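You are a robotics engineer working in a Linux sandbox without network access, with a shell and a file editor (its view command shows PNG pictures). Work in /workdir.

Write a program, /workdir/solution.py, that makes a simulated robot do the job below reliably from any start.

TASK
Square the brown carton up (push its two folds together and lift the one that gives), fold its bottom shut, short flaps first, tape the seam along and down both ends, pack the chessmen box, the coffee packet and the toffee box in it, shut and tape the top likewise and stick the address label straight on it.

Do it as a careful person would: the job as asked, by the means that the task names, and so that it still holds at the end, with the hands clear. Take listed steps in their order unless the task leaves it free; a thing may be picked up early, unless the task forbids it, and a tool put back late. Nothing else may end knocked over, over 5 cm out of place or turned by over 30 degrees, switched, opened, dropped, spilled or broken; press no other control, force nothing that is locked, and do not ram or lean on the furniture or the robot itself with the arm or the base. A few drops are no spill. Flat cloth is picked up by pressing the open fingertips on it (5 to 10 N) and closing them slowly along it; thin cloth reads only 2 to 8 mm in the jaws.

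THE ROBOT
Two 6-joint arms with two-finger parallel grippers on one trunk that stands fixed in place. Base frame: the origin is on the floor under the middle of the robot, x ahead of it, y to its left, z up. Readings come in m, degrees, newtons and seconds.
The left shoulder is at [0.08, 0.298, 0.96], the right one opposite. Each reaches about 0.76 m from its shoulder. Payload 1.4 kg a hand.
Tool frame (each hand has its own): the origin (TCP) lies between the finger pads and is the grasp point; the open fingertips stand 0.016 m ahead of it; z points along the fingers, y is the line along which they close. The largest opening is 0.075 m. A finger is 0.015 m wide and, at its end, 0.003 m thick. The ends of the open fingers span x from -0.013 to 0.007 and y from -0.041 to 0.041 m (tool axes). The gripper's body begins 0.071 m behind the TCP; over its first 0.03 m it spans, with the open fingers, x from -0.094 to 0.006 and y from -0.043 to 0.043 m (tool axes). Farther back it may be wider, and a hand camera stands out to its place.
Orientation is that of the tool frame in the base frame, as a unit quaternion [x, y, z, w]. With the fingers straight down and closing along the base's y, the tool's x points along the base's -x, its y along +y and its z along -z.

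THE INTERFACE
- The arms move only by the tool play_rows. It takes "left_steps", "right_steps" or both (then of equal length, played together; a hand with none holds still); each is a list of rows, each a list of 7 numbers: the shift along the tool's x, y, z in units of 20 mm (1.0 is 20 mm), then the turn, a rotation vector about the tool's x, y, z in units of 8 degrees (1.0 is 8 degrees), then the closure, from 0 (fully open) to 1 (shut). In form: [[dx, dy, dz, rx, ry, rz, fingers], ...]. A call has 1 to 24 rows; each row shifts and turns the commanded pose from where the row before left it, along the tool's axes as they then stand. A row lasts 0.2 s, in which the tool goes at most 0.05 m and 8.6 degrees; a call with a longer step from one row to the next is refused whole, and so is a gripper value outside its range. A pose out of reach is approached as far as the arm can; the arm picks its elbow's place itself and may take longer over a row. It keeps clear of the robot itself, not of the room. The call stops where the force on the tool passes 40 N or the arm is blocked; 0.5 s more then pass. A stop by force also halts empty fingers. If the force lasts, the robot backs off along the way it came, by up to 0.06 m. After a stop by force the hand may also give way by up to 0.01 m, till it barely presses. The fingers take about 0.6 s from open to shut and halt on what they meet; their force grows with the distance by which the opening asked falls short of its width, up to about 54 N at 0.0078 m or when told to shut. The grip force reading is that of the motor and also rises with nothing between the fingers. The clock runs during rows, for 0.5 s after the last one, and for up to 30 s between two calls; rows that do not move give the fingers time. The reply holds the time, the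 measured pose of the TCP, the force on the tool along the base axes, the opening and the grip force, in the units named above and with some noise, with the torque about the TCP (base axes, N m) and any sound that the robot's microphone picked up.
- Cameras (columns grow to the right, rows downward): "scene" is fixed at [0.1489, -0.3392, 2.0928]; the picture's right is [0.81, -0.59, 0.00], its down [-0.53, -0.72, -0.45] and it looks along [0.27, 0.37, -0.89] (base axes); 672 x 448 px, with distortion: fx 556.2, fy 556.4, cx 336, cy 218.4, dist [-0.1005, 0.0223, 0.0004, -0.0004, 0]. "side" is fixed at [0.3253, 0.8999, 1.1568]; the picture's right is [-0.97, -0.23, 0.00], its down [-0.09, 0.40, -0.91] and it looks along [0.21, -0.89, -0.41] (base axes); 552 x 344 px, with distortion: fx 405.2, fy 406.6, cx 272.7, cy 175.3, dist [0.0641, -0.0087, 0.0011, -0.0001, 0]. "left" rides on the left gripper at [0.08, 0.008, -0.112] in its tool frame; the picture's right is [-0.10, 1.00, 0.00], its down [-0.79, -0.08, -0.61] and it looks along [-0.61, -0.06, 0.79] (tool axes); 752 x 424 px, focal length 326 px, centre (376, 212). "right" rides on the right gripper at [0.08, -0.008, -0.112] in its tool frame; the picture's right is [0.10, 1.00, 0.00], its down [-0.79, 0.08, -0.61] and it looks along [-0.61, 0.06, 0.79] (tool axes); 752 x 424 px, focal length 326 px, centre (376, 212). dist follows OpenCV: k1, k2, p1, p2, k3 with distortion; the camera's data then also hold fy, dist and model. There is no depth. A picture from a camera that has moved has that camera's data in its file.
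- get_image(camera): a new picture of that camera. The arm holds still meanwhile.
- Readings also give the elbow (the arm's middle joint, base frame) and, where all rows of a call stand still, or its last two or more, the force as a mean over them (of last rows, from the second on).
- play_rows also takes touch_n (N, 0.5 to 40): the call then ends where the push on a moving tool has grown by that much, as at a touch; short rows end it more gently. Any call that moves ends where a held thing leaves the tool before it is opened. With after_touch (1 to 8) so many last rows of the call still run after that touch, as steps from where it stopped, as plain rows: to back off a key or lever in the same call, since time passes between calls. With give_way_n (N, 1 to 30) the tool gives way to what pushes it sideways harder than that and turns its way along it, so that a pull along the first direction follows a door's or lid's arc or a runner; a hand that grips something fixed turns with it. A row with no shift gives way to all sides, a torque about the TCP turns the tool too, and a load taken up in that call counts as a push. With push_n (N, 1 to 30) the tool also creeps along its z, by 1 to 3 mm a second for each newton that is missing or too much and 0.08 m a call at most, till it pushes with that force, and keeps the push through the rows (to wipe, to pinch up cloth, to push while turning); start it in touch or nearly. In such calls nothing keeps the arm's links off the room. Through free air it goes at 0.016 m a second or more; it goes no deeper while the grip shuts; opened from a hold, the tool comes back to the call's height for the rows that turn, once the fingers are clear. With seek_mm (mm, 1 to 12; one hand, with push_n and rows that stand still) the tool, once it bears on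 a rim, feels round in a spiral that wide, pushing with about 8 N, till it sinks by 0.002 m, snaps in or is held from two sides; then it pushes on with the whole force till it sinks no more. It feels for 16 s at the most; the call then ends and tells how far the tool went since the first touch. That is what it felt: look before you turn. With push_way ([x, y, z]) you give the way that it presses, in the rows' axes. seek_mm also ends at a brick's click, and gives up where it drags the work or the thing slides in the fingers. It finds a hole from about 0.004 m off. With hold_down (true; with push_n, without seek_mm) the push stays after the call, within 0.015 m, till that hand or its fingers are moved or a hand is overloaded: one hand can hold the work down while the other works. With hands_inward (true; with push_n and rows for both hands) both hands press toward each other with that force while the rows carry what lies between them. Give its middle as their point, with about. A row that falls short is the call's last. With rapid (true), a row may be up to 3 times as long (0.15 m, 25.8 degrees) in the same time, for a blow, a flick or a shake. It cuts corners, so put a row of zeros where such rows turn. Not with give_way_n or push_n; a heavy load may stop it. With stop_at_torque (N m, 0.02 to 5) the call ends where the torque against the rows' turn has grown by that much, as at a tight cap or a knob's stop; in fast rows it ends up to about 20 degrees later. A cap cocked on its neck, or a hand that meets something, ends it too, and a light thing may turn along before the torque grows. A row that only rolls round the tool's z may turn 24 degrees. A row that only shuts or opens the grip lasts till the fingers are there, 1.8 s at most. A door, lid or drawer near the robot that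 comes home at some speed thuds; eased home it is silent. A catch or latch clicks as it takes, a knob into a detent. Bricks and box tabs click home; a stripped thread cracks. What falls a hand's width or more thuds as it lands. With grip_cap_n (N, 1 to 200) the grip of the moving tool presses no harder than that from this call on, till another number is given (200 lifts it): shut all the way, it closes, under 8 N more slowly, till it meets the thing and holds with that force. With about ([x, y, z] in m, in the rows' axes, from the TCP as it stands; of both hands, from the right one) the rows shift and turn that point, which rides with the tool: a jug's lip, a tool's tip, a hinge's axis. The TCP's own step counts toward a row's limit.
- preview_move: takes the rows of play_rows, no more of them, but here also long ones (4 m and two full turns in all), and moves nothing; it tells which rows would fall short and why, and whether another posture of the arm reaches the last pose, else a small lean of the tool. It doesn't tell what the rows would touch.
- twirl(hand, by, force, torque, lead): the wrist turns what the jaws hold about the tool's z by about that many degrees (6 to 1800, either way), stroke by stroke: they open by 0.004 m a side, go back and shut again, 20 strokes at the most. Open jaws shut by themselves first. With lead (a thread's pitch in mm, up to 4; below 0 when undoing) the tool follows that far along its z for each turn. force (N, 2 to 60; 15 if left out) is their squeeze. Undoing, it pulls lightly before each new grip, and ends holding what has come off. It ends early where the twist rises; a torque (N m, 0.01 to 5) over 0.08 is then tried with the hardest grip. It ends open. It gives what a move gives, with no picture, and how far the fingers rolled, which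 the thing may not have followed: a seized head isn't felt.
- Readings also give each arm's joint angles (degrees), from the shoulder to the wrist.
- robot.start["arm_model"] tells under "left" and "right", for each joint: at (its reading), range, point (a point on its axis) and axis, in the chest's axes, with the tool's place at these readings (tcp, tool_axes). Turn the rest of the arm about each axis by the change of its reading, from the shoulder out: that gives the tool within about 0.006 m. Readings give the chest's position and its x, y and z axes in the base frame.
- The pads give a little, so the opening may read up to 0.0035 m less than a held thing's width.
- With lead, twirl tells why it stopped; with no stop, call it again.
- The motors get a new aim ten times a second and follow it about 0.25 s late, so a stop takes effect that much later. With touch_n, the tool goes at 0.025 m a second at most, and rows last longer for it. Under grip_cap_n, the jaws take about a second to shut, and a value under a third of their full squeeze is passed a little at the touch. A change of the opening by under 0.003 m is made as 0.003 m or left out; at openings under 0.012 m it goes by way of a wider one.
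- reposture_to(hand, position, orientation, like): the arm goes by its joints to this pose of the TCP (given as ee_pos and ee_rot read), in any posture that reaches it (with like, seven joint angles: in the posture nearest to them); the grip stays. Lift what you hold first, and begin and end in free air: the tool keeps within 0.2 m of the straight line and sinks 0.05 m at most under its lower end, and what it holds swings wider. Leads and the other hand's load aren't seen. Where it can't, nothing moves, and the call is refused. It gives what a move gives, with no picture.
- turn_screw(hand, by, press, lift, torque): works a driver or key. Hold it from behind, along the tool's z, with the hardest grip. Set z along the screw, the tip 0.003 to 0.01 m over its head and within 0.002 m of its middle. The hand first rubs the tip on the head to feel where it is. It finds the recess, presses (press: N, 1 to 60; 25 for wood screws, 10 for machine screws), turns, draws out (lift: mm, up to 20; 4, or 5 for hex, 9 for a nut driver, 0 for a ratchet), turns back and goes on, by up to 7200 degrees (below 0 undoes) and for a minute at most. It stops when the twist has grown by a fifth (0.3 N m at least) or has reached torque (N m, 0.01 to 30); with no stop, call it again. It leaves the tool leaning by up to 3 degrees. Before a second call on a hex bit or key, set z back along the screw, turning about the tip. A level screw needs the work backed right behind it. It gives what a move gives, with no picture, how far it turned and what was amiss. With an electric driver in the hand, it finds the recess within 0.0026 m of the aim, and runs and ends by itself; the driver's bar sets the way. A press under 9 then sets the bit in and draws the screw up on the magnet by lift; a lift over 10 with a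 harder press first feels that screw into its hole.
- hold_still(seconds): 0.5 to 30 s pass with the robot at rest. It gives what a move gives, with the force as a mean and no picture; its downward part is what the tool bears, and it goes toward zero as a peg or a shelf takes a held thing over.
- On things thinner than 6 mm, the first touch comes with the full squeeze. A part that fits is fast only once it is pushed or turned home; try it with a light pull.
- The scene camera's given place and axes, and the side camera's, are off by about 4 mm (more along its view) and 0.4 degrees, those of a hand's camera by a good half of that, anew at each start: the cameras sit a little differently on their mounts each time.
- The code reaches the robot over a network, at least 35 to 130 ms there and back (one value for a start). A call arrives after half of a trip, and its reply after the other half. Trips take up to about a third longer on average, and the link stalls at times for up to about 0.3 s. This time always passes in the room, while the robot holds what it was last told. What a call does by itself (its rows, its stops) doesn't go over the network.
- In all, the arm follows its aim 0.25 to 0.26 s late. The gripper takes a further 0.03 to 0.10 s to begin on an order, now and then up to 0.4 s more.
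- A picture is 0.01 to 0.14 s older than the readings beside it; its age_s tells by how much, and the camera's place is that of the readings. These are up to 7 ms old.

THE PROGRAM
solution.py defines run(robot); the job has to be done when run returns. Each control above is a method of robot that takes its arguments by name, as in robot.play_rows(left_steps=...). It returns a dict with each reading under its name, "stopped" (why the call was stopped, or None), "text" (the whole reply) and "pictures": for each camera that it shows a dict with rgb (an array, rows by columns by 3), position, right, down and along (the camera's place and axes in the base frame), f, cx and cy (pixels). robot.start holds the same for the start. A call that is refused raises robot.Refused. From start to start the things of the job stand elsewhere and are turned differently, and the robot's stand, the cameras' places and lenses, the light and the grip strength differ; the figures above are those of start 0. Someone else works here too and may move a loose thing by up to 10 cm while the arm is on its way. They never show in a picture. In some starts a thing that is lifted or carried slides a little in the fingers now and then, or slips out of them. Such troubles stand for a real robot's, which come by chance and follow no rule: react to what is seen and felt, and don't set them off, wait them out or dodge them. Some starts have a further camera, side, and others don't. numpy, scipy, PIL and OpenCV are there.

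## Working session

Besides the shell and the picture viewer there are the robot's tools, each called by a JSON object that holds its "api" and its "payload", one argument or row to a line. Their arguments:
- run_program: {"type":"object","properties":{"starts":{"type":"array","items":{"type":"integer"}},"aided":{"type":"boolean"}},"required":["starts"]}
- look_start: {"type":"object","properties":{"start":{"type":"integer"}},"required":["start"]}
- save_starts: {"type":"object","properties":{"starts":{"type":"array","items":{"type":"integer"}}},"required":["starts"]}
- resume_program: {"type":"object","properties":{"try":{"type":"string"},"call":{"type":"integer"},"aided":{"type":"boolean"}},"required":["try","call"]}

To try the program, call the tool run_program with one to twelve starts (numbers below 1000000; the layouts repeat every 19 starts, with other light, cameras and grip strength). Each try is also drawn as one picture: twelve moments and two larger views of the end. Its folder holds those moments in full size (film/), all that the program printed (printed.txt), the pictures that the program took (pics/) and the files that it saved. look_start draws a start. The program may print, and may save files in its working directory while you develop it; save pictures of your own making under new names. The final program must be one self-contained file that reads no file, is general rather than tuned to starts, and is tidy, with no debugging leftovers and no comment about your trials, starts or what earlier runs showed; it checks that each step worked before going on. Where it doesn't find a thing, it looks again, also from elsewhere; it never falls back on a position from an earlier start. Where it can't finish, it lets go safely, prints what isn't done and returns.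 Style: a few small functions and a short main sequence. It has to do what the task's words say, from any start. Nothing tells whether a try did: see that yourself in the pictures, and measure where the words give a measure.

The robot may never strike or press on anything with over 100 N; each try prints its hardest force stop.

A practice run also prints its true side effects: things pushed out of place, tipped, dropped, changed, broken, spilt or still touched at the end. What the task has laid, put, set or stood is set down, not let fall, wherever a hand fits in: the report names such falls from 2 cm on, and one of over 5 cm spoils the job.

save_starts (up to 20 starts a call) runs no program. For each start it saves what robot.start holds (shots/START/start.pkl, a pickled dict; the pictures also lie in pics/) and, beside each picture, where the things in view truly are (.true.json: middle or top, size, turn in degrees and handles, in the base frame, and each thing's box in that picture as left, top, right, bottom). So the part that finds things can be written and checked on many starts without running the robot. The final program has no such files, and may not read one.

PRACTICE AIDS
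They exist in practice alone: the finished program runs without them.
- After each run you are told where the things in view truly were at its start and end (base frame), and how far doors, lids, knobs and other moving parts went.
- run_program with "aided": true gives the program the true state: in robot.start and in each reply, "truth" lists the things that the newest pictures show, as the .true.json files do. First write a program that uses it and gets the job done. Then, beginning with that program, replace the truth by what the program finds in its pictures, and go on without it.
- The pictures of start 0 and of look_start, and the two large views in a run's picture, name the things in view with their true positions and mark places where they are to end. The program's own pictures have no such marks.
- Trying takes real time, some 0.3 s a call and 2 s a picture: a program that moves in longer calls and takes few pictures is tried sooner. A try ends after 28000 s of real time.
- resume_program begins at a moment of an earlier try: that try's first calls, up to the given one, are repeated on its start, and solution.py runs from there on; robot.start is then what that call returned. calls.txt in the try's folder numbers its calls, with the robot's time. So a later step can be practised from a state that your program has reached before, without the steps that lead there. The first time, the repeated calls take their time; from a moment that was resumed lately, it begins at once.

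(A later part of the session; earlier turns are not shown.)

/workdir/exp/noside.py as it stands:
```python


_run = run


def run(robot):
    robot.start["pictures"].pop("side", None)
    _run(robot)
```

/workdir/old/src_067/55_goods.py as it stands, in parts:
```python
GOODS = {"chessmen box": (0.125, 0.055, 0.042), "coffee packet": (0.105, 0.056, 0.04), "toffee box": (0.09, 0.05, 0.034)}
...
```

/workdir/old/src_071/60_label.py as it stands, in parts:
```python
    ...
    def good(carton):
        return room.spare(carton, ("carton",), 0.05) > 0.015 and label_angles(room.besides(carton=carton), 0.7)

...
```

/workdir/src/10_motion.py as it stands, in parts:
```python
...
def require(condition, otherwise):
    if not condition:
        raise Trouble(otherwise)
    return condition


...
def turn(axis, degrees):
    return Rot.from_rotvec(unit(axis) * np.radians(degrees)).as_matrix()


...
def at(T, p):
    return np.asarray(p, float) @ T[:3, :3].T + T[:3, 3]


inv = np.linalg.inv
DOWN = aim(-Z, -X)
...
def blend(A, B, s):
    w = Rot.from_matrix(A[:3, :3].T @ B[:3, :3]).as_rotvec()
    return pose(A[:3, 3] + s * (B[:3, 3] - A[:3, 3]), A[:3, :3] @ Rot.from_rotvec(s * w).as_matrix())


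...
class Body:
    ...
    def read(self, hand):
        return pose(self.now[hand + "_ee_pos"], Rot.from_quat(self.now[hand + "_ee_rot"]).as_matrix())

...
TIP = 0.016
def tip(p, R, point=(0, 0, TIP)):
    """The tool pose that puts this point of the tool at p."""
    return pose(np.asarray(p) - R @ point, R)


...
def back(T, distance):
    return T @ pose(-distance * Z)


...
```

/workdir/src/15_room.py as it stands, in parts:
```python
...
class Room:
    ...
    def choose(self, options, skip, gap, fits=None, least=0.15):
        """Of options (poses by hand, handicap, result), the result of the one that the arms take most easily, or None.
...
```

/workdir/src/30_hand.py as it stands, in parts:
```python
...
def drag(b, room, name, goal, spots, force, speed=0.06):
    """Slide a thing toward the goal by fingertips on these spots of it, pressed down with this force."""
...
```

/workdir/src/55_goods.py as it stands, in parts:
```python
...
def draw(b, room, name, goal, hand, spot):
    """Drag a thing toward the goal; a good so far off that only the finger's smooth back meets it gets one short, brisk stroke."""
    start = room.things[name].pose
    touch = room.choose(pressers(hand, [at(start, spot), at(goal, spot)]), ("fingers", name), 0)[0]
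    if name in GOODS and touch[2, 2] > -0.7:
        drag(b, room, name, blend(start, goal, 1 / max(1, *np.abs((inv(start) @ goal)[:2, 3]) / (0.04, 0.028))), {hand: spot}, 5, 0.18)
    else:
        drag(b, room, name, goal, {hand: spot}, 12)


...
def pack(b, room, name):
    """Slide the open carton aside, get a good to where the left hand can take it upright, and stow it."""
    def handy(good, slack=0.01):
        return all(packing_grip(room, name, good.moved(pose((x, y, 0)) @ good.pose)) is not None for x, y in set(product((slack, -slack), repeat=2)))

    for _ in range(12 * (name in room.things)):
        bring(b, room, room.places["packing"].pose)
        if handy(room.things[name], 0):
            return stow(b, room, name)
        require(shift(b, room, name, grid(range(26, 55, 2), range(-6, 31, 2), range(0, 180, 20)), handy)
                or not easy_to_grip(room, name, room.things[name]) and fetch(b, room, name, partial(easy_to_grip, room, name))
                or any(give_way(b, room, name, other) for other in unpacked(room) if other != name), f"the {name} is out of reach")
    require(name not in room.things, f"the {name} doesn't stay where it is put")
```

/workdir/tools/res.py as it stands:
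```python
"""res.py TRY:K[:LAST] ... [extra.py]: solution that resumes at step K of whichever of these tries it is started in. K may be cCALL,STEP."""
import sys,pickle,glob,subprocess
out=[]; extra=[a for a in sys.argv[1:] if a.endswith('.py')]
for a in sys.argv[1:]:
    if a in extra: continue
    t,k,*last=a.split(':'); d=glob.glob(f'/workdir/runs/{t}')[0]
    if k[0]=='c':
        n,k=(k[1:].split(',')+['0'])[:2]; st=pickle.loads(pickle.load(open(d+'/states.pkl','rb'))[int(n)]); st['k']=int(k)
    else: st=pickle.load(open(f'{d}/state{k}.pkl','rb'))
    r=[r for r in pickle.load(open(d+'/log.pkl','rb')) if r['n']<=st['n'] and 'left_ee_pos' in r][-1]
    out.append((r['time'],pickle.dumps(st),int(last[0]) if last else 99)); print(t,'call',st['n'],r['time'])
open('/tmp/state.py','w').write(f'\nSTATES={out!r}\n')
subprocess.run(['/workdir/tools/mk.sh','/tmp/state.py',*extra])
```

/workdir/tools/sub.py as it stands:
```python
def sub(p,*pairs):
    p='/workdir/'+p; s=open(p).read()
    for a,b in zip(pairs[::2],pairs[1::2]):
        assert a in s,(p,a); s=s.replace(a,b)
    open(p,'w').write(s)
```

{"api": "resume_program", "payload": {
  "try": "091_start144",
  "call": 322,
  "aided": true
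}}

```text
start 144: the program ran to its end; ended at 725 s after 51 calls; force stops 0; side effects: none; picture: runs/106_start144/film.png
truly, at the start (base frame, m): brown carton middle [0.525, 0.29, 0.742], turned -90.0 degrees; chessmen box middle [0.776, -0.11, 0.761], turned -76.0 degrees; brown carton inside top [0.48, 0.29, 0.818], turned -90.0 degrees; coffee packet middle [0.633, -0.195, 0.76], turned -89.0 degrees; toffee box middle [0.748, 0.07, 0.757], turned -9.0 degrees; address label middle [0.455, -0.155, 0.815], turned -90.0 degrees; brown carton front bottom flap middle [0.436, 0.29, 0.742], turned to 0.0 degrees (shut 90.0, open 0.0); brown carton left bottom flap middle [0.44, 0.325, 0.748], turned to 0.0 degrees (shut 90.0, open 0.0); brown carton back bottom flap middle [0.436, 0.14, 0.751], turned to 0.0 degrees (shut 90.0, open 0.0); brown carton right bottom flap middle [0.44, 0.105, 0.744], turned to -0.0 degrees (shut 90.0, open 0.0); brown carton left wall middle [0.525, 0.325, 0.748], turned to 2.0 degrees (shut 90.0, open 0.0); brown carton back wall middle [0.525, 0.14, 0.751], turned to 178.0 degrees (shut 90.0, open 0.0); brown carton right wall middle [0.525, 0.105, 0.744], turned to 2.0 degrees (shut 90.0, open 0.0); brown carton left top flap middle [0.61, 0.325, 0.748], turned to 0.0 degrees (shut 90.0, open 0.0); brown carton front top flap middle [0.614, 0.29, 0.742], turned to 0.0 degrees (shut 90.0, open 0.0); brown carton back top flap middle [0.614, 0.14, 0.751], turned to 0.0 degrees (shut 90.0, open 0.0)
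truly, at the end (base frame, m): brown carton middle [0.486, 0.177, 0.792], turned -136.0 degrees; chessmen box middle [0.612, -0.04, 0.761], turned -112.0 degrees; brown carton inside top [0.433, 0.232, 0.748], turned -136.0 degrees; coffee packet middle [0.614, -0.225, 0.76], turned -89.0 degrees; toffee box middle [0.748, 0.07, 0.757], turned -9.0 degrees; address label middle [0.454, -0.155, 0.815], turned -89.0 degrees; label feeder middle [0.48, -0.154, 0.777], turned -89.0 degrees; brown carton back top flap middle [0.375, 0.283, 0.881], turned to 0.3 degrees (shut 90.0, open 0.0); brown carton front top flap middle [0.484, 0.179, 0.881], turned to 4.1 degrees (shut 90.0, open 0.0); brown carton right top flap middle [0.35, 0.152, 0.877], turned to 0.0 degrees (shut 90.0, open 0.0); brown carton back wall middle [0.375, 0.283, 0.792], turned to 92.6 degrees (shut 90.0, open 0.0); brown carton left top flap middle [0.511, 0.307, 0.877], turned to 0.3 degrees (shut 90.0, open 0.0); brown carton front bottom flap middle [0.46, 0.204, 0.742], turned to 90.2 degrees (shut 90.0, open 0.0); brown carton right wall middle [0.35, 0.153, 0.792], turned to 87.4 degrees (shut 90.0, open 0.0); brown carton right bottom flap middle [0.377, 0.18, 0.746], turned to 89.9 degrees (shut 90.0, open 0.0); brown carton left wall middle [0.511, 0.307, 0.792], turned to 87.4 degrees (shut 90.0, open 0.0)
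truly, parts that move: brown carton front bottom flap turns from 90 (shut) to 0 (open) degrees: 0 at the start, 0 to 90.2 on the way, 90.2 at the end; brown carton left bottom flap turns from 90 (shut) to 0 (open) degrees: 0 at the start, 0 to 89.9 on the way, 89.9 at the end; brown carton back bottom flap turns from 90 (shut) to 0 (open) degrees: 0 at the start, 0 to 90.2 on the way, 90.2 at the end; brown carton right bottom flap turns from 90 (shut) to 0 (open) degrees: -0 at the start, -0 to 89.9 on the way, 89.9 at the end; brown carton left wall turns from 90 (shut) to 0 (open) degrees: 2 at the start, 2 to 87.4 on the way, 87.4 at the end; brown carton back wall turns from 90 (shut) to 0 (open) degrees: 178 at the start, 92.6 to 178 on the way, 92.6 at the end; brown carton right wall turns from 90 (shut) to 0 (open) degrees: 2 at the start, 2 to 87.4 on the way, 87.4 at the end; brown carton left top flap turns from 90 (shut) to 0 (open) degrees: 0 at the start, 0 to 0.3 on the way, 0.3 at the end
```

```bash
cd /workdir && grep -v "^ *$" runs/106_start144/printed.txt | cut -c1-170 | head -24
```

```text
62 -90 5 0.2 [-0.034 -0.021  0.   ] [-21.  -9.   0.] -81 finger [14.  1. 15.] [ -4. -10.  16.] r 0.732
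62 -90 5 0.2 [ 0.    -0.028  0.   ] [  2. -11.   0.] -88 finger [ 1.  2. 15.] [ -1. -15.  15.] r 0.721
52 -90 5 0.2 [-0.034 -0.021  0.   ] [-5. -2.  0.] -89 finger [20.  3. 15.] [-18. -20.  15.] r 0.721
52 no reach
62 90 5 0.2 [-0.034 -0.021  0.   ] [-21. -12.   0.] -92 finger [19.  2. 15.] [ 1. -7. 16.] r 0.716
70 -90 5 0.2 [ 0.034 -0.021  0.   ] [11. -9.  0.] -90 finger [-17.   2.  15.] [  6. -10.  15.] r 0.704
62 -90 5 0.2 [-0.05  -0.025  0.   ] [-31. -12.   0.] -97 finger [29.  2. 15.] [  5. -12.  16.] r 0.703
62 -90 5 0.24 [ 0.03 -0.03  0.  ] [ 16. -16.   0.] -95 finger [-16.   3.  15.] [ -2. -11.  16.] r 0.681
52 -90 5 0.2 [-0.034 -0.021  0.   ] [-4. -2.  0.] -95 finger [19.  2. 15.] [-19. -21.  16.] r 0.681
62 -90 5 0.2 [ 0.034 -0.021  0.   ] [ 21. -12.   0.] -94 finger [-18.   1.  16.] [-3. -6. 16.] r 0.661
62 -90 5 0.2 [-0.034 -0.021  0.   ] [-22. -12.   0.] -98 finger [20.  2. 16.] [  3. -10.  17.] r 0.659
40 -90 12 0.06 [ 0.   -0.05  0.  ] [  1. -33.   0.] -112 finger [ 3. -2. 11.] [  4. -20.  10.] r 0.63
40 90 12 0.06 [ 0.   -0.05  0.  ] [ -2. -31.   0.] -112 finger [ 4. -2. 12.] [  2. -19.  12.] r 0.61
```

```bash
cd /workdir && grep -n "pressers(" src/*.py && grep -n "fetch(" src/*.py && sed -n 95,125p src/35_square.py && sed -n 25,50p src/40_handle.py
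```

```text
src/30_hand.py:81:def pressers(hand, points):
src/30_hand.py:95:        ways[hand] = require(room.choose(pressers(hand, [at(T, spot) for T in poses]), ("fingers", name), gap=0), f"the {name} is out of reach")
src/55_goods.py:54:    return [(hand, spot) for hand, spot in touches if room.choose(pressers(hand, [at(T, spot) for T in (good.pose, *poses)]), ("fingers", name), 0)]
src/55_goods.py:60:    touch = room.choose(pressers(hand, [at(start, spot), at(goal, spot)]), ("fingers", name), 0)[0]
src/50_tape.py:31:        fetch(b, room, "gun", lambda gun: len(grips_at(gun)) > 1)
src/55_goods.py:67:def fetch(b, room, name, wanted):
src/55_goods.py:120:        return fetch(b, room, other, partial(easy_to_grip, room, other))
src/55_goods.py:134:                or not easy_to_grip(room, name, room.things[name]) and fetch(b, room, name, partial(easy_to_grip, room, name))
src/70_places.py:55:            fetch(b, room, name, partial(aside, touches_on))

def overbend(b, room):
    """Shear the open tube well past square and hold it there, so that it springs back to square."""
    tube, left = room.things["carton"], b.goal["left"].T
    b.move(left=pose(-0.002 * tube.pose[:3, 0]) @ left, right=on_top(tube, 100, roll=0), speed=0.06)
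    b.move(right=on_top(tube, 102, 8, 0))
    check(b, room, "on top")
    b.move(left=[back(left, 0.03), pose(-0.03 * tube.pose[:3, 0]) @ back(left, 0.07)])
    rest(b, room, "left")
    b.move(right=[on_top(tube, a, 8, (a - 102) / 33) for a in range(105, 136, 5)], speed=0.08)
    check(b, room, "over")
    b.wait(20)
    room.things["carton"] = tube
    b.move(right=[on_top(tube, a, 3) for a in range(135, 89, -5)] + [up(on_top(tube, 90).T, 0.04)], speed=0.08)


def slide_flat(b, room):
    """Slide the flat carton to where it can be squared; returns how far it may go to the right while it opens."""
    for _ in range(4):
        T, shift, room.places["flat"] = squaring_place(room)
        if T is room.things["carton"].pose:
            return shift
        drag(b, room, "carton", T, dict(left=(-0.13, 0.006, 0), right=(0.13, 0.006, 0)), 5)
    raise Trouble("the flat carton doesn't slide into place")


def square(b, room):
    if abs(room.things["carton"].angle - 90) > 10:
        open_up(b, room, slide_flat(b, room))
        overbend(b, room)
        rest(b, room, "right")
    T = confirm(b, room, "carton").flap(side) @ grip
    b.move(**{hand: [back(T, 0.05), T]}, speed=0.08)
    clamp(b, hand, CARD)
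    check(b, room, "held")


def release(b, room, hand):
    let_go(b, room, hand, 0.035)
    b.move(**{hand: back(b.goal[hand].T, 0.06)}, rest=1)
    return find(b, room, "carton")


def slide(b, room, goal, force):
    """Slide the carton to a pose by a fingertip of each free hand on its upper face."""
    carton = room.things["carton"]
    top = np.r_[carton.pose[:2, 3], carton.boxes()[..., 2].max()]
    sides = dict(left=0) if room.held else dict(left=0.075, right=-0.075)
    drag(b, room, "carton", goal, {hand: at(inv(carton.pose), top + y * Y) for hand, y in sides.items()}, force)


def flap_grips(carton, goal):
    """Options for taking the carton all or part of the way to the goal by an open flap."""
    for share, hand, side, skew, facing in product((1, 0.5, 0.25), HANDS, np.flatnonzero(carton.over < 15), (52, 30, 10, -15), (-1, 1)):
        T, grip = blend(carton.pose, goal, share), on_flap(0.03 * facing * (1 - side % 2), 0.055, skew * facing, facing)
        poses = [back(c.flap(side) @ grip, d) for c in (carton, carton.moved(T)) for d in (0.06, 0)]
        yield {hand: poses}, 2 * (1 - share) + side % 2 / 3 + abs(skew - 45) / 200, (hand, side, grip, T)
```

```bash
cd /workdir && cat > /tmp/e2.py <<'EOF'
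exec(open('tools/sub.py').read())
sub('src/30_hand.py',
'''def pressers(hand, points):
    """Options for pressing on these points with the edge of the shut fingers."""
    side = 1 if hand == "left" else -1
    for azimuth, tilt, facing in product(range(-30, 121, 15), (25, 40, 52, 62), (1, -1)):
        R = turn(Z, -side * azimuth) @ turn(Y, -tilt) @ turn(Z, 90 * facing) @ DOWN
        way = [tip(p, R, (0, -0.003 * facing, TIP)) for p in points]
        yield {hand: way + [back(way[0], 0.03), back(way[-1], 0.03)]}, tilt / 150 + abs(azimuth - 75) / 300, way
''',
'''def pressing(room, name, hand, spot, poses):
    """The hand's poses with the edge of its shut fingers on a spot of a thing in these poses, or None."""
    side, options = 1 if hand == "left" else -1, []
    for azimuth, tilt, facing in product(range(-30, 121, 15), (25, 40, 62) if name in GOODS else (25, 40, 52, 62), (1, -1)):
        R = turn(Z, -side * azimuth) @ turn(Y, -tilt) @ turn(Z, 90 * facing) @ DOWN
        way = [tip(at(T, spot), R, (0, -0.003 * facing, TIP)) for T in poses]
        options.append(({hand: way + [back(way[0], 0.03), back(way[-1], 0.03)]}, tilt / 150 + abs(azimuth - 75) / 300, way))
    return room.choose(options, ("fingers", name), gap=0)
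''',
'''require(room.choose(pressers(hand, [at(T, spot) for T in poses]), ("fingers", name), gap=0), f"the {name} is out of reach")''',
'''require(pressing(room, name, hand, spot, poses), f"the {name} is out of reach")''')
sub('src/55_goods.py',
'''if room.choose(pressers(hand, [at(T, spot) for T in (good.pose, *poses)]), ("fingers", name), 0)]''',
'''if pressing(room, name, hand, spot, (good.pose, *poses))]''',
'''    """Drag a thing toward the goal; a good so far off that only the finger's smooth back meets it gets one short, brisk stroke."""
    start = room.things[name].pose
    touch = room.choose(pressers(hand, [at(start, spot), at(goal, spot)]), ("fingers", name), 0)[0]
    if name in GOODS and touch[2, 2] > -0.7:
        drag(b, room, name, blend(start, goal, 1 / max(1, *np.abs((inv(start) @ goal)[:2, 3]) / (0.04, 0.028))), {hand: spot}, 5, 0.18)
    else:
        drag(b, room, name, goal, {hand: spot}, 12)
''',
'''    """Drag a thing toward the goal: a good only so far that the creeping fingertip stays on it, and briskly where just the finger's back meets it."""
    start = room.things[name].pose
    flat = name in GOODS and pressing(room, name, hand, spot, (start, goal))[0][2, 2] > -0.7
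    limits = (0.04, 0.028) if flat else (0.14, 0.07) if name in GOODS else 1
    drag(b, room, name, blend(start, goal, 1 / max(1, *np.abs((inv(start) @ goal)[:2, 3]) / limits)), {hand: spot}, *((5, 0.2) if flat else (12, 0.06)))
''')
EOF
python3 /tmp/e2.py && grep -n "pressers" src/*.py tools/*.py | head; python3 tools/res.py 091_start144:c322,8:10 exp/noside.py
```

```text
091_start144 call 322 632.3
```

{"api": "resume_program", "payload": {
  "try": "091_start144",
  "call": 322,
  "aided": true
}}

```text
start 144: the program ran to its end; ended at 1177 s after 365 calls; force stops 0; side effects: none; picture: runs/107_start144/film.png
truly, at the start (base frame, m): brown carton middle [0.525, 0.29, 0.742], turned -90.0 degrees; chessmen box middle [0.776, -0.11, 0.761], turned -76.0 degrees; brown carton inside top [0.48, 0.29, 0.818], turned -90.0 degrees; coffee packet middle [0.633, -0.195, 0.76], turned -89.0 degrees; toffee box middle [0.748, 0.07, 0.757], turned -9.0 degrees; address label middle [0.455, -0.155, 0.815], turned -90.0 degrees; brown carton front bottom flap middle [0.436, 0.29, 0.742], turned to 0.0 degrees (shut 90.0, open 0.0); brown carton left bottom flap middle [0.44, 0.325, 0.748], turned to 0.0 degrees (shut 90.0, open 0.0); brown carton back bottom flap middle [0.436, 0.14, 0.751], turned to 0.0 degrees (shut 90.0, open 0.0); brown carton right bottom flap middle [0.44, 0.105, 0.744], turned to -0.0 degrees (shut 90.0, open 0.0); brown carton left wall middle [0.525, 0.325, 0.748], turned to 2.0 degrees (shut 90.0, open 0.0); brown carton back wall middle [0.525, 0.14, 0.751], turned to 178.0 degrees (shut 90.0, open 0.0); brown carton right wall middle [0.525, 0.105, 0.744], turned to 2.0 degrees (shut 90.0, open 0.0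); brown carton left top flap middle [0.61, 0.325, 0.748], turned to 0.0 degrees (shut 90.0, open 0.0); brown carton front top flap middle [0.614, 0.29, 0.742], turned to 0.0 degrees (shut 90.0, open 0.0); brown carton back top flap middle [0.614, 0.14, 0.751], turned to 0.0 degrees (shut 90.0, open 0.0)
truly, at the end (base frame, m): brown carton middle [0.484, 0.182, 0.792], turned -135.0 degrees; chessmen box middle [0.449, 0.193, 0.768], turned 42.0 degrees; coffee packet middle [0.401, 0.242, 0.767], turned 43.0 degrees; toffee box middle [0.419, 0.223, 0.806], turned -135.0 degrees; address label middle [0.454, -0.155, 0.815], turned -89.0 degrees; brown carton back top flap middle [0.371, 0.287, 0.881], turned to -1.5 degrees (shut 90.0, open 0.0); brown carton front top flap middle [0.483, 0.184, 0.881], turned to 4.1 degrees (shut 90.0, open 0.0); brown carton left top flap middle [0.507, 0.313, 0.877], turned to 0.3 degrees (shut 90.0, open 0.0); brown carton right top flap middle [0.349, 0.155, 0.877], turned to 0.0 degrees (shut 90.0, open 0.0); brown carton back wall middle [0.371, 0.286, 0.792], turned to 92.6 degrees (shut 90.0, open 0.0); brown carton left wall middle [0.507, 0.313, 0.792], turned to 87.4 degrees (shut 90.0, open 0.0); brown carton right wall middle [0.349, 0.155, 0.792], turned to 87.4 degrees (shut 90.0, open 0.0); brown carton back bottom flap middle [0.398, 0.259, 0.742], turned to 90.2 degrees (shut 90.0, open 0.0); brown carton front bottom flap middle [0.458, 0.209, 0.742], turned to 90.2 degrees (shut 90.0, open 0.0); brown carton left bottom flap middle [0.481, 0.285, 0.746], turned to 89.9 degrees (shut 90.0, open 0.0); label feeder middle [0.48, -0.155, 0.777], turned -89.0 degrees
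truly, parts that move: brown carton front bottom flap turns from 90 (shut) to 0 (open) degrees: 0 at the start, 0 to 90.2 on the way, 90.2 at the end; brown carton left bottom flap turns from 90 (shut) to 0 (open) degrees: 0 at the start, 0 to 89.9 on the way, 89.9 at the end; brown carton back bottom flap turns from 90 (shut) to 0 (open) degrees: 0 at the start, 0 to 90.2 on the way, 90.2 at the end; brown carton right bottom flap turns from 90 (shut) to 0 (open) degrees: -0 at the start, -0 to 89.9 on the way, 89.9 at the end; brown carton left wall turns from 90 (shut) to 0 (open) degrees: 2 at the start, 2 to 87.4 on the way, 87.4 at the end; brown carton back wall turns from 90 (shut) to 0 (open) degrees: 178 at the start, 92.6 to 178 on the way, 92.6 at the end; brown carton right wall turns from 90 (shut) to 0 (open) degrees: 2 at the start, 2 to 87.4 on the way, 87.4 at the end; brown carton left top flap turns from 90 (shut) to 0 (open) degrees: 0 at the start, 0 to 0.3 on the way, 0.3 at the end
```

```bash
cd /workdir && grep -v "^ *$" runs/107_start144/printed.txt | grep -v "see.*carton" | sed 's/\[0.4.*ov=\[[0-9 ]*\]//' | cut -c1-130 | head -50
```

```text
== 8 pack the chessmen box #322 t=632 cpu=0
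 dragged #333  | r [-18   1 -35] 7d F=[ 4  2 -1] o=0.0 
 dragged #345  | r [-13   1 -26] 5d F=[0 0 2] o=0.0 
 dragged #357  | r [ -8   6 -10] 2d F=[6 2 5] o=0.0 
  see #361 chessm met=0.82/5 [ 0.766 -0.097  0.761] yaw=-72 err=[2 4 0] 4.1
 dragged #369  | r [-14   1 -28] 5d F=[2 0 0] o=0.0 
 dragged #381  | r [ -9   2 -18] 4d F=[-1 -1  1] o=0.0 
 dragged #393  | r [-13   0 -29] 5d F=[ 0 -1  2] o=0.0 
 dragged #405  | r [ 1  4 -1] 1d F=[5 3 5] o=0.0 
 dragged #417  | r [1 3 0] 0d F=[7 3 4] o=0.0 
 dragged #429  | r [ 1  5 -1] 1d F=[4 2 5] o=0.0 
 dragged #441  | r [1 2 0] 1d F=[5 2 5] o=0.0 
 dragged #453  | r [-22  -1 -42] 8d F=[ 0 -6  8] o=0.0 
 dragged #465  | r [0 4 0] 1d F=[5 2 6] o=0.0 
Trouble: the chessmen box doesn't stay where it is put
   at pack/require #471 [75.0, 75.0] snap
 dragged #481  | r [-39   3 -42] 10d F=[10  2  1] o=0.0 
  see #485 chessm met=0.57/15 [ 0.66  -0.04   0.761] yaw=-86 err=[ 5 18 -6] -0.6 tilt 90
  see #491 chessm met=0.61/3 [ 0.658 -0.053  0.761] yaw=-85 err=[ 3  5 -6] -0.5 tilt 90
 dragged #493  | r [-39 -10 -42] 10d F=[8 1 3] o=0.0 
 dragged #505  | r [-5  5 -5] 2d F=[ 6 -5 14] o=0.0 
 gripped #517  | r [-2  0 -1] 1d F=[-5 -2 -1] o=54.9 
 put #521  | r [0 1 3] 0d F=[0 0 1] o=54.9 
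  see #526 chessm met=0.83/1 [0.472 0.068 0.761] yaw=-112 err=[-4 11  0] 10.3 tilt 180
 gripped #533  | l [-1  0 -1] 0d F=[-3  2  2] o=54.9 
 down #541  | l [-1 -1  0] 0d F=[-4 -1  0] o=54.9 
== 9 pack the coffee packet #543 t=961 cpu=51
 dragged #555  | r [-5 -1 -8] 2d F=[ 8 -1 14] o=0.0 
 dragged #567  | r [-3 -2 -7] 1d F=[ 7  5 13] o=0.0 
 gripped #579  | r [-1 -1 -1] 0d F=[1 1 0] o=58.2 
   stop: stopped in row 7 (right hand): the held thing left the tool; the comma
Trouble: stopped in row 7 (right hand): the held thing left the tool; the commanded pose is now the measured one
   at pack/shift/put/travel/swing/play #581 [75.0, 26.6] snap
 gripped #601  | r [0 0 1] 0d F=[-3 -1  2] o=58.0 
 put #604  | r [0 1 7] 0d F=[1 1 7] o=56.0 
 gripped #616  | l [1 0 0] 0d F=[-3  2 -1] o=55.2 
 down #623 [0.431 0.231 0.793] yaw=44.6 z=1.00 a=93 un=[90 90 90 90] ov=[ 4  0 -1  0] | l [ 0 -2  5] 1d F=[0 0 4] o=55.2 
== 10 pack the toffee box #625 t=1080 cpu=57
 dragged #637 [0.428 0.234 0.793] yaw=44.9 z=1.00 a=93 un=[90 90 90 90] ov=[ 4  0 -2  0] | l [ 0 -1 -2] 1d F=[ 8 -1  2] o=0.0 
 dragged #649 [0.428 0.234 0.793] yaw=44.9 z=1.00 a=93 un=[90 90 90 90] ov=[ 4  0 -2  0] | l [ -6  -1 -10] 2d F=[ 8 -1 12] o=0.0 
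 gripped #661  | l [-1 -1  0] 0d F=[-1  0  1] o=49.3 
 put #664  | l [1 0 3] 0d F=[-6  6  2] o=49.3 
 gripped #677  | l [0 0 0] 0d F=[ 0 -1  1] o=49.3 
 down #685 [0.428 0.234 0.793] yaw=44.9 z=1.00 a=93 un=[90 90 90 90] ov=[ 4  0 -2  0] | l [0 0 2] 0d F=[0 0 1] o=49.3 
```

```bash
cd /workdir && cat > /tmp/e3.py <<'EOF'
exec(open('tools/sub.py').read())
sub('src/55_goods.py','(0.14, 0.07) if','(0.12, 0.042) if','range(12 * (name in room.things))','range(20 * (name in room.things))')
EOF
python3 /tmp/e3.py && python3 tools/res.py 091_start144:c322,8:10 exp/noside.py
```

```text
091_start144 call 322 632.3
```

{"api": "resume_program", "payload": {
  "try": "091_start144",
  "call": 322,
  "aided": true
}}

```text
start 144: the program ran to its end; ended at 1138 s after 330 calls; force stops 0; side effects: none; picture: runs/108_start144/film.png
truly, at the start (base frame, m): brown carton middle [0.525, 0.29, 0.742], turned -90.0 degrees; chessmen box middle [0.776, -0.11, 0.761], turned -76.0 degrees; brown carton inside top [0.48, 0.29, 0.818], turned -90.0 degrees; coffee packet middle [0.633, -0.195, 0.76], turned -89.0 degrees; toffee box middle [0.748, 0.07, 0.757], turned -9.0 degrees; address label middle [0.455, -0.155, 0.815], turned -90.0 degrees; brown carton front bottom flap middle [0.436, 0.29, 0.742], turned to 0.0 degrees (shut 90.0, open 0.0); brown carton left bottom flap middle [0.44, 0.325, 0.748], turned to 0.0 degrees (shut 90.0, open 0.0); brown carton back bottom flap middle [0.436, 0.14, 0.751], turned to 0.0 degrees (shut 90.0, open 0.0); brown carton right bottom flap middle [0.44, 0.105, 0.744], turned to -0.0 degrees (shut 90.0, open 0.0); brown carton left wall middle [0.525, 0.325, 0.748], turned to 2.0 degrees (shut 90.0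, open 0.0); brown carton back wall middle [0.525, 0.14, 0.751], turned to 178.0 degrees (shut 90.0, open 0.0); brown carton right wall middle [0.525, 0.105, 0.744], turned to 2.0 degrees (shut 90.0, open 0.0); brown carton left top flap middle [0.61, 0.325, 0.748], turned to 0.0 degrees (shut 90.0, open 0.0); brown carton front top flap middle [0.614, 0.29, 0.742], turned to 0.0 degrees (shut 90.0, open 0.0); brown carton back top flap middle [0.614, 0.14, 0.751], turned to 0.0 degrees (shut 90.0, open 0.0)
truly, at the end (base frame, m): brown carton middle [0.481, 0.176, 0.792], turned -137.0 degrees; chessmen box middle [0.444, 0.187, 0.768], turned -141.0 degrees; coffee packet middle [0.397, 0.238, 0.767], turned -138.0 degrees; toffee box middle [0.414, 0.217, 0.806], turned -136.0 degrees; address label middle [0.455, -0.155, 0.815], turned -90.0 degrees; brown carton back top flap middle [0.37, 0.284, 0.881], turned to -1.4 degrees (shut 90.0, open 0.0); brown carton front top flap middle [0.479, 0.178, 0.881], turned to 4.1 degrees (shut 90.0, open 0.0); brown carton left top flap middle [0.507, 0.306, 0.877], turned to 0.3 degrees (shut 90.0, open 0.0); brown carton right top flap middle [0.345, 0.153, 0.877], turned to 0.0 degrees (shut 90.0, open 0.0); brown carton back wall middle [0.371, 0.283, 0.792], turned to 92.6 degrees (shut 90.0, open 0.0); brown carton left wall middle [0.507, 0.306, 0.792], turned to 87.4 degrees (shut 90.0, open 0.0); brown carton right wall middle [0.345, 0.153, 0.792], turned to 87.4 degrees (shut 90.0, open 0.0); brown carton back bottom flap middle [0.397, 0.255, 0.742], turned to 90.2 degrees (shut 90.0, open 0.0); brown carton front bottom flap middle [0.455, 0.204, 0.742], turned to 90.2 degrees (shut 90.0, open 0.0); brown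 carton left bottom flap middle [0.481, 0.279, 0.746], turned to 89.9 degrees (shut 90.0, open 0.0); label feeder middle [0.481, -0.155, 0.777], turned -90.0 degrees
truly, parts that move: brown carton front bottom flap turns from 90 (shut) to 0 (open) degrees: 0 at the start, 0 to 90.2 on the way, 90.2 at the end; brown carton left bottom flap turns from 90 (shut) to 0 (open) degrees: 0 at the start, 0 to 89.9 on the way, 89.9 at the end; brown carton back bottom flap turns from 90 (shut) to 0 (open) degrees: 0 at the start, 0 to 90.2 on the way, 90.2 at the end; brown carton right bottom flap turns from 90 (shut) to 0 (open) degrees: -0 at the start, -0 to 89.9 on the way, 89.9 at the end; brown carton left wall turns from 90 (shut) to 0 (open) degrees: 2 at the start, 2 to 87.4 on the way, 87.4 at the end; brown carton back wall turns from 90 (shut) to 0 (open) degrees: 178 at the start, 92.6 to 178 on the way, 92.6 at the end; brown carton right wall turns from 90 (shut) to 0 (open) degrees: 2 at the start, 2 to 87.4 on the way, 87.4 at the end; brown carton left top flap turns from 90 (shut) to 0 (open) degrees: 0 at the start, 0 to 0.3 on the way, 0.3 at the end
```

```bash
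cd /workdir && grep -v "^ *$" runs/108_start144/printed.txt | grep -v "see.*carton" | sed 's/\[0.4.*ov=\[[0-9 -]*\]//' | cut -c1-100 | head -50
```

```text
== 8 pack the chessmen box #322 t=632 cpu=1
 dragged #333  | r [-16   1 -33] 6d F=[2 0 1] o=0.0 
 dragged #345  | r [ -9   2 -20] 4d F=[-1  0  2] o=0.0 
 dragged #357  | r [-15   2 -30] 5d F=[ 0 -1  2] o=0.0 
  see #367 chessm met=0.83/1 [ 0.763 -0.098  0.761] yaw=-76 err=[-1  4  0] -4.2
 dragged #369  | r [ -7   3 -15] 3d F=[1 0 2] o=0.0 
  see #379 chessm met=0.86/1 [ 0.758 -0.094  0.761] yaw=-75 err=[0 4 0] -4.2
 dragged #381  | r [-16  -1 -32] 7d F=[ 4  2 -2] o=0.0 
 dragged #393  | r [-13   0 -26] 5d F=[ 0 -1  2] o=0.0 
 dragged #405  | r [-1  7  0] 1d F=[5 1 5] o=0.0 
  see #409 chessm met=0.92/5 [ 0.744 -0.083  0.761] yaw=-74 err=[1 3 0] -5.4
 dragged #417  | r [ 2  1 -1] 0d F=[6 1 4] o=0.0 
 dragged #429  | r [2 2 0] 1d F=[7 2 4] o=0.0 
 dragged #441  | r [2 1 0] 0d F=[7 2 5] o=0.0 
 dragged #453  | r [-2  4 -7] 1d F=[ 5 -4 15] o=0.0 
 dragged #465  | r [-2  1 -8] 1d F=[ 9  1 13] o=0.0 
 gripped #478  | l [-6  3 -7] 1d F=[-10   4   2] o=55.2 
 put #482  | l [-1 -2  1] 0d F=[ 0 -1 -1] o=54.9 
 gripped #495  | l [-1 -1 -2] 0d F=[0 0 1] o=54.9 
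 down #503  | l [-1 -1  0] 0d F=[-3 -1  0] o=54.9 
== 9 pack the coffee packet #505 t=910 cpu=43
 dragged #517  | r [-6 -1 -8] 2d F=[ 6 -2 14] o=0.0 
 gripped #529  | r [1 0 0] 0d F=[1 0 1] o=59.4 
 put #532  | r [14 11 18] 4d F=[-4 -3 11] o=55.2 
 gripped #545  | l [-1 -1 -2] 0d F=[1 0 1] o=55.2 
   stop: stopped in row 5 (left hand): the held thing left the tool; the comman
Trouble: stopped in row 5 (left hand): the held thing left the tool; the commanded pose is now the m
   at pack/stow/travel/swing/play #547 [37.5, 75.0] snap
 gripped #567  | l [-1  0 -1] 0d F=[ 1 -1  0] o=55.2 
 down #574  | l [-1 -1  3] 0d F=[-4 -1  1] o=55.2 
== 10 pack the toffee box #576 t=1018 cpu=52
  bring left 0  -> [0.43 0.23] (1.0, 0.04)
 held #588  | l [ 0 -1  0] 0d F=[ 0 -1  1] o=2.5 
 dragged #602  | l [ 0 -1 -2] 0d F=[ 9 -2  3] o=0.0 
  see #612 toffee met=0.62/3 [0.719 0.07  0.757] yaw=-5 err=[-1 10  0] 0.2
 dragged #614  | r [0 2 1] 1d F=[6 1 3] o=0.0 
 gripped #626  | l [-1 -1 -1] 0d F=[1 0 0] o=49.3 
 put #629  | l [1 0 3] 1d F=[-1  2  0] o=49.3 
 gripped #642  | l [-1  0  1] 0d F=[0 0 2] o=49.3 
 down #650  | l [-2  0  2] 0d F=[0 0 3] o=49.3 
```

```bash
cd /workdir && cp -r src old/src_109 && python3 tools/final.py && wc -l solution.py && python3 -c "import ast;ast.parse(open('solution.py').read())" && grep -n "dbg\|check(\|mark(\|truth" solution.py | head; cp solution.py old/final_109.py
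```

```text
used once: ['run']
undefined: set() []
unused in plan_places {'b'}
2040 lines; longest 195 ; over 150: 39 ; prints: ['print(T, *spans)) ', 'print("Trouble:", ', 'print("Trouble:", ', 'print("Not done:",']
2040 solution.py
```

{"api": "run_program", "payload": {
  "starts": [152,153,154,155,156,157,158,159,160,161,162,163]
}}

```text
start 152: the program ran to its end; ended at 1065 s after 630 calls; force stops 0; side effects: none; picture: runs/109_start152/film.png
truly, at the start (base frame, m): brown carton middle [0.493, 0.303, 0.742], turned -106.0 degrees; chessmen box middle [0.646, -0.042, 0.761], turned -18.0 degrees; brown carton inside top [0.45, 0.316, 0.818], turned -106.0 degrees; coffee packet middle [0.642, -0.203, 0.76], turned 158.0 degrees; toffee box middle [0.681, 0.186, 0.757], turned -172.0 degrees; address label middle [0.438, -0.089, 0.815], turned -84.0 degrees; brown carton back bottom flap middle [0.366, 0.184, 0.751], turned to 0.0 degrees (shut 90.0, open 0.0); brown carton right bottom flap middle [0.36, 0.149, 0.744], turned to -0.0 degrees (shut 90.0, open 0.0); brown carton back wall middle [0.452, 0.159, 0.751], turned to 178.0 degrees (shut 90.0, open 0.0); brown carton front bottom flap middle [0.408, 0.328, 0.742], turned to 0.0 degrees (shut 90.0, open 0.0); brown carton right wall middle [0.442, 0.125, 0.744], turned to 2.0 degrees (shut 90.0, open 0.0); brown carton left bottom flap middle [0.421, 0.361, 0.748], turned to 0.0 degrees (shut 90.0, open 0.0); brown carton left wall middle [0.503, 0.337, 0.748], turned to 2.0 degrees (shut 90.0, open 0.0); brown carton back top flap middle [0.537, 0.135, 0.751], turned to 0.0 degrees (shut 90.0, open 0.0); brown carton front top flap middle [0.579, 0.279, 0.742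], turned to 0.0 degrees (shut 90.0, open 0.0); brown carton left top flap middle [0.585, 0.314, 0.748], turned to 0.0 degrees (shut 90.0, open 0.0)
truly, at the end (base frame, m): brown carton middle [0.459, 0.072, 0.792], turned -132.0 degrees; address label middle [0.417, 0.103, 0.845], turned -43.0 degrees; brown carton back top flap middle [0.369, 0.145, 0.843], turned to 90.3 degrees (shut 90.0, open 0.0); brown carton left top flap middle [0.451, 0.175, 0.838], turned to 92.3 degrees (shut 90.0, open 0.0); brown carton back wall middle [0.341, 0.171, 0.792], turned to 92.6 degrees (shut 90.0, open 0.0); brown carton left wall middle [0.475, 0.204, 0.792], turned to 87.4 degrees (shut 90.0, open 0.0); brown carton front top flap middle [0.43, 0.098, 0.843], turned to 90.3 degrees (shut 90.0, open 0.0); brown carton right top flap middle [0.349, 0.068, 0.839], turned to 90.0 degrees (shut 90.0, open 0.0); label feeder middle [0.464, -0.086, 0.777], turned -84.0 degrees; brown carton right wall middle [0.324, 0.039, 0.792], turned to 87.4 degrees (shut 90.0, open 0.0); red tape gun middle [0.499, 0.546, 0.769], turned 10.0 degrees
truly, parts that move: brown carton back bottom flap turns from 90 (shut) to 0 (open) degrees: 0 at the start, -11.3 to 90.3 on the way, 90 at the end; brown carton right bottom flap turns from 90 (shut) to 0 (open) degrees: -0 at the start, -0 to 99.8 on the way, 89.7 at the end; brown carton back wall turns from 90 (shut) to 0 (open) degrees: 178 at the start, 45 to 178 on the way, 92.6 at the end; brown carton front bottom flap turns from 90 (shut) to 0 (open) degrees: 0 at the start, -1.5 to 90.4 on the way, 90 at the end; brown carton right wall turns from 90 (shut) to 0 (open) degrees: 2 at the start, 2 to 135 on the way, 87.4 at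 the end; brown carton left bottom flap turns from 90 (shut) to 0 (open) degrees: 0 at the start, 0 to 152.2 on the way, 89.7 at the end; brown carton left wall turns from 90 (shut) to 0 (open) degrees: 2 at the start, 2 to 135 on the way, 87.4 at the end; brown carton back top flap turns from 90 (shut) to 0 (open) degrees: 0 at the start, -4.7 to 90.4 on the way, 90.3 at the end

start 153: the program ran to its end; ended at 1146 s after 667 calls; force stops 0; side effects: none; picture: runs/109_start153/film.png
truly, at the start (base frame, m): brown carton middle [0.392, 0.188, 0.742], turned -102.0 degrees; chessmen box middle [0.379, -0.135, 0.761], turned -167.0 degrees; brown carton inside top [0.349, 0.198, 0.818], turned -102.0 degrees; coffee packet middle [0.606, -0.16, 0.76], turned 125.0 degrees; toffee box middle [0.546, 0.026, 0.757], turned -64.0 degrees; address label middle [0.371, -0.307, 0.815], turned -82.0 degrees; brown carton front bottom flap middle [0.306, 0.207, 0.742], turned to 0.0 degrees (shut 90.0, open 0.0); brown carton left bottom flap middle [0.317, 0.24, 0.748], turned to 0.0 degrees (shut 90.0, open 0.0); brown carton back bottom flap middle [0.274, 0.06, 0.751], turned to 0.0 degrees (shut 90.0, open 0.0); label feeder middle [0.397, -0.304, 0.777], turned -82.0 degrees; brown carton left wall middle [0.4, 0.223, 0.748], turned to 2.0 degrees (shut 90.0, open 0.0); brown carton back wall middle [0.361, 0.042, 0.751], turned to 178.0 degrees (shut 90.0, open 0.0); brown carton right bottom flap middle [0.271, 0.025, 0.744], turned to -0.0 degrees (shut 90.0, open 0.0); brown carton right wall middle [0.354, 0.007, 0.744], turned to 2.0 degrees (shut 90.0, open 0.0); brown carton left top flap middle [0.483, 0.205, 0.748],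 turned to 0.0 degrees (shut 90.0, open 0.0); brown carton front top flap middle [0.479, 0.17, 0.742], turned to 0.0 degrees (shut 90.0, open 0.0)
truly, at the end (base frame, m): brown carton middle [0.464, 0.062, 0.792], turned -131.0 degrees; address label middle [0.423, 0.09, 0.845], turned -41.0 degrees; brown carton back top flap middle [0.372, 0.133, 0.843], turned to 90.3 degrees (shut 90.0, open 0.0); brown carton left top flap middle [0.453, 0.164, 0.839], turned to 90.0 degrees (shut 90.0, open 0.0); brown carton back wall middle [0.344, 0.158, 0.792], turned to 92.5 degrees (shut 90.0, open 0.0); red tape gun middle [0.388, 0.477, 0.769], turned 11.0 degrees; brown carton left wall middle [0.477, 0.194, 0.792], turned to 87.5 degrees (shut 90.0, open 0.0); label feeder middle [0.397, -0.304, 0.777], turned -82.0 degrees; brown carton front top flap middle [0.435, 0.087, 0.843], turned to 90.3 degrees (shut 90.0, open 0.0); brown carton right top flap middle [0.354, 0.055, 0.839], turned to 90.0 degrees (shut 90.0, open 0.0); brown carton back bottom flap middle [0.372, 0.133, 0.742], turned to 90.0 degrees (shut 90.0, open 0.0); brown carton right wall middle [0.33, 0.025, 0.792], turned to 87.5 degrees (shut 90.0, open 0.0)
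truly, parts that move: brown carton front bottom flap turns from 90 (shut) to 0 (open) degrees: 0 at the start, -0.4 to 90.3 on the way, 90.2 at the end; brown carton left bottom flap turns from 90 (shut) to 0 (open) degrees: 0 at the start, 0 to 146 on the way, 89.7 at the end; brown carton back bottom flap turns from 90 (shut) to 0 (open) degrees: 0 at the start, -10.7 to 90.3 on the way, 90 at the end; brown carton left wall turns from 90 (shut) to 0 (open) degrees: 2 at the start, 2 to 135 on the way, 87.5 at the end; brown carton back wall turns from 90 (shut) to 0 (open) degrees: 178 at the start, 45 to 178 on the way, 92.5 at the end; brown carton right bottom flap turns from 90 (shut) to 0 (open) degrees: -0 at the start, -0 to 97.1 on the way, 89.7 at the end; brown carton right wall turns from 90 (shut) to 0 (open) degrees: 2 at the start, 2 to 135 on the way, 87.5 at the end; brown carton left top flap turns from 90 (shut) to 0 (open) degrees: 0 at the start, 0 to 145.9 on the way, 90 at the end

start 154: the program ran to its end; ended at 1095 s after 650 calls; force stops 0; side effects: none; picture: runs/109_start154/film.png
truly, at the start (base frame, m): brown carton middle [0.425, 0.188, 0.742], turned -109.0 degrees; chessmen box middle [0.546, -0.163, 0.761], turned -128.0 degrees; brown carton inside top [0.383, 0.203, 0.818], turned -109.0 degrees; coffee packet middle [0.624, -0.369, 0.76], turned 175.0 degrees; toffee box middle [0.6, 0.111, 0.757], turned -96.0 degrees; address label middle [0.309, -0.162, 0.815], turned -92.0 degrees; brown carton back bottom flap middle [0.293, 0.075, 0.751], turned to 0.0 degrees (shut 90.0, open 0.0); brown carton right bottom flap middle [0.285, 0.04, 0.744], turned to -0.0 degrees (shut 90.0,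 open 0.0); brown carton back wall middle [0.377, 0.046, 0.751], turned to 178.0 degrees (shut 90.0, open 0.0); brown carton front bottom flap middle [0.341, 0.217, 0.742], turned to 0.0 degrees (shut 90.0, open 0.0); brown carton left bottom flap middle [0.356, 0.249, 0.748], turned to 0.0 degrees (shut 90.0, open 0.0); brown carton left wall middle [0.436, 0.222, 0.748], turned to 2.0 degrees (shut 90.0, open 0.0); brown carton back top flap middle [0.461, 0.018, 0.751], turned to 0.0 degrees (shut 90.0, open 0.0); brown carton right top flap middle [0.446, -0.014, 0.744], turned to -0.0 degrees (shut 90.0, open 0.0); label feeder middle [0.335, -0.162, 0.777], turned -92.0 degrees; brown carton front top flap middle [0.509, 0.16, 0.742], turned to 0.0 degrees (shut 90.0, open 0.0)
truly, at the end (base frame, m): brown carton middle [0.472, 0.062, 0.792], turned -132.0 degrees; address label middle [0.429, 0.091, 0.845], turned -42.0 degrees; brown carton back top flap middle [0.381, 0.134, 0.843], turned to 90.3 degrees (shut 90.0, open 0.0); brown carton left top flap middle [0.462, 0.164, 0.838], turned to 92.1 degrees (shut 90.0, open 0.0); brown carton back wall middle [0.353, 0.159, 0.792], turned to 92.6 degrees (shut 90.0, open 0.0); label feeder middle [0.343, -0.16, 0.777], turned -90.0 degrees; red tape gun middle [0.479, 0.423, 0.769], turned -3.0 degrees; brown carton left wall middle [0.487, 0.194, 0.792], turned to 87.4 degrees (shut 90.0, open 0.0); brown carton front top flap middle [0.443, 0.087, 0.843], turned to 90.3 degrees (shut 90.0, open 0.0); brown carton right top flap middle [0.362, 0.057, 0.839], turned to 90.0 degrees (shut 90.0, open 0.0); brown carton back bottom flap middle [0.381, 0.134, 0.742], turned to 90.0 degrees (shut 90.0, open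 0.0); brown carton right wall middle [0.338, 0.027, 0.792], turned to 87.4 degrees (shut 90.0, open 0.0)
truly, parts that move: brown carton back bottom flap turns from 90 (shut) to 0 (open) degrees: 0 at the start, -11.3 to 90.3 on the way, 90 at the end; brown carton right bottom flap turns from 90 (shut) to 0 (open) degrees: -0 at the start, -0 to 97.1 on the way, 89.7 at the end; brown carton back wall turns from 90 (shut) to 0 (open) degrees: 178 at the start, 45 to 178 on the way, 92.6 at the end; brown carton front bottom flap turns from 90 (shut) to 0 (open) degrees: 0 at the start, 0 to 90.4 on the way, 90 at the end; brown carton left bottom flap turns from 90 (shut) to 0 (open) degrees: 0 at the start, 0 to 150 on the way, 89.7 at the end; brown carton left wall turns from 90 (shut) to 0 (open) degrees: 2 at the start, 2 to 135 on the way, 87.4 at the end; brown carton back top flap turns from 90 (shut) to 0 (open) degrees: 0 at the start, -3.5 to 90.4 on the way, 90.3 at the end; brown carton right top flap turns from 90 (shut) to 0 (open) degrees: -0 at the start, -0 to 95.3 on the way, 90 at the end

start 155: the program ran to its end; ended at 1098 s after 642 calls; force stops 0; side effects: none; picture: runs/109_start155/film.png
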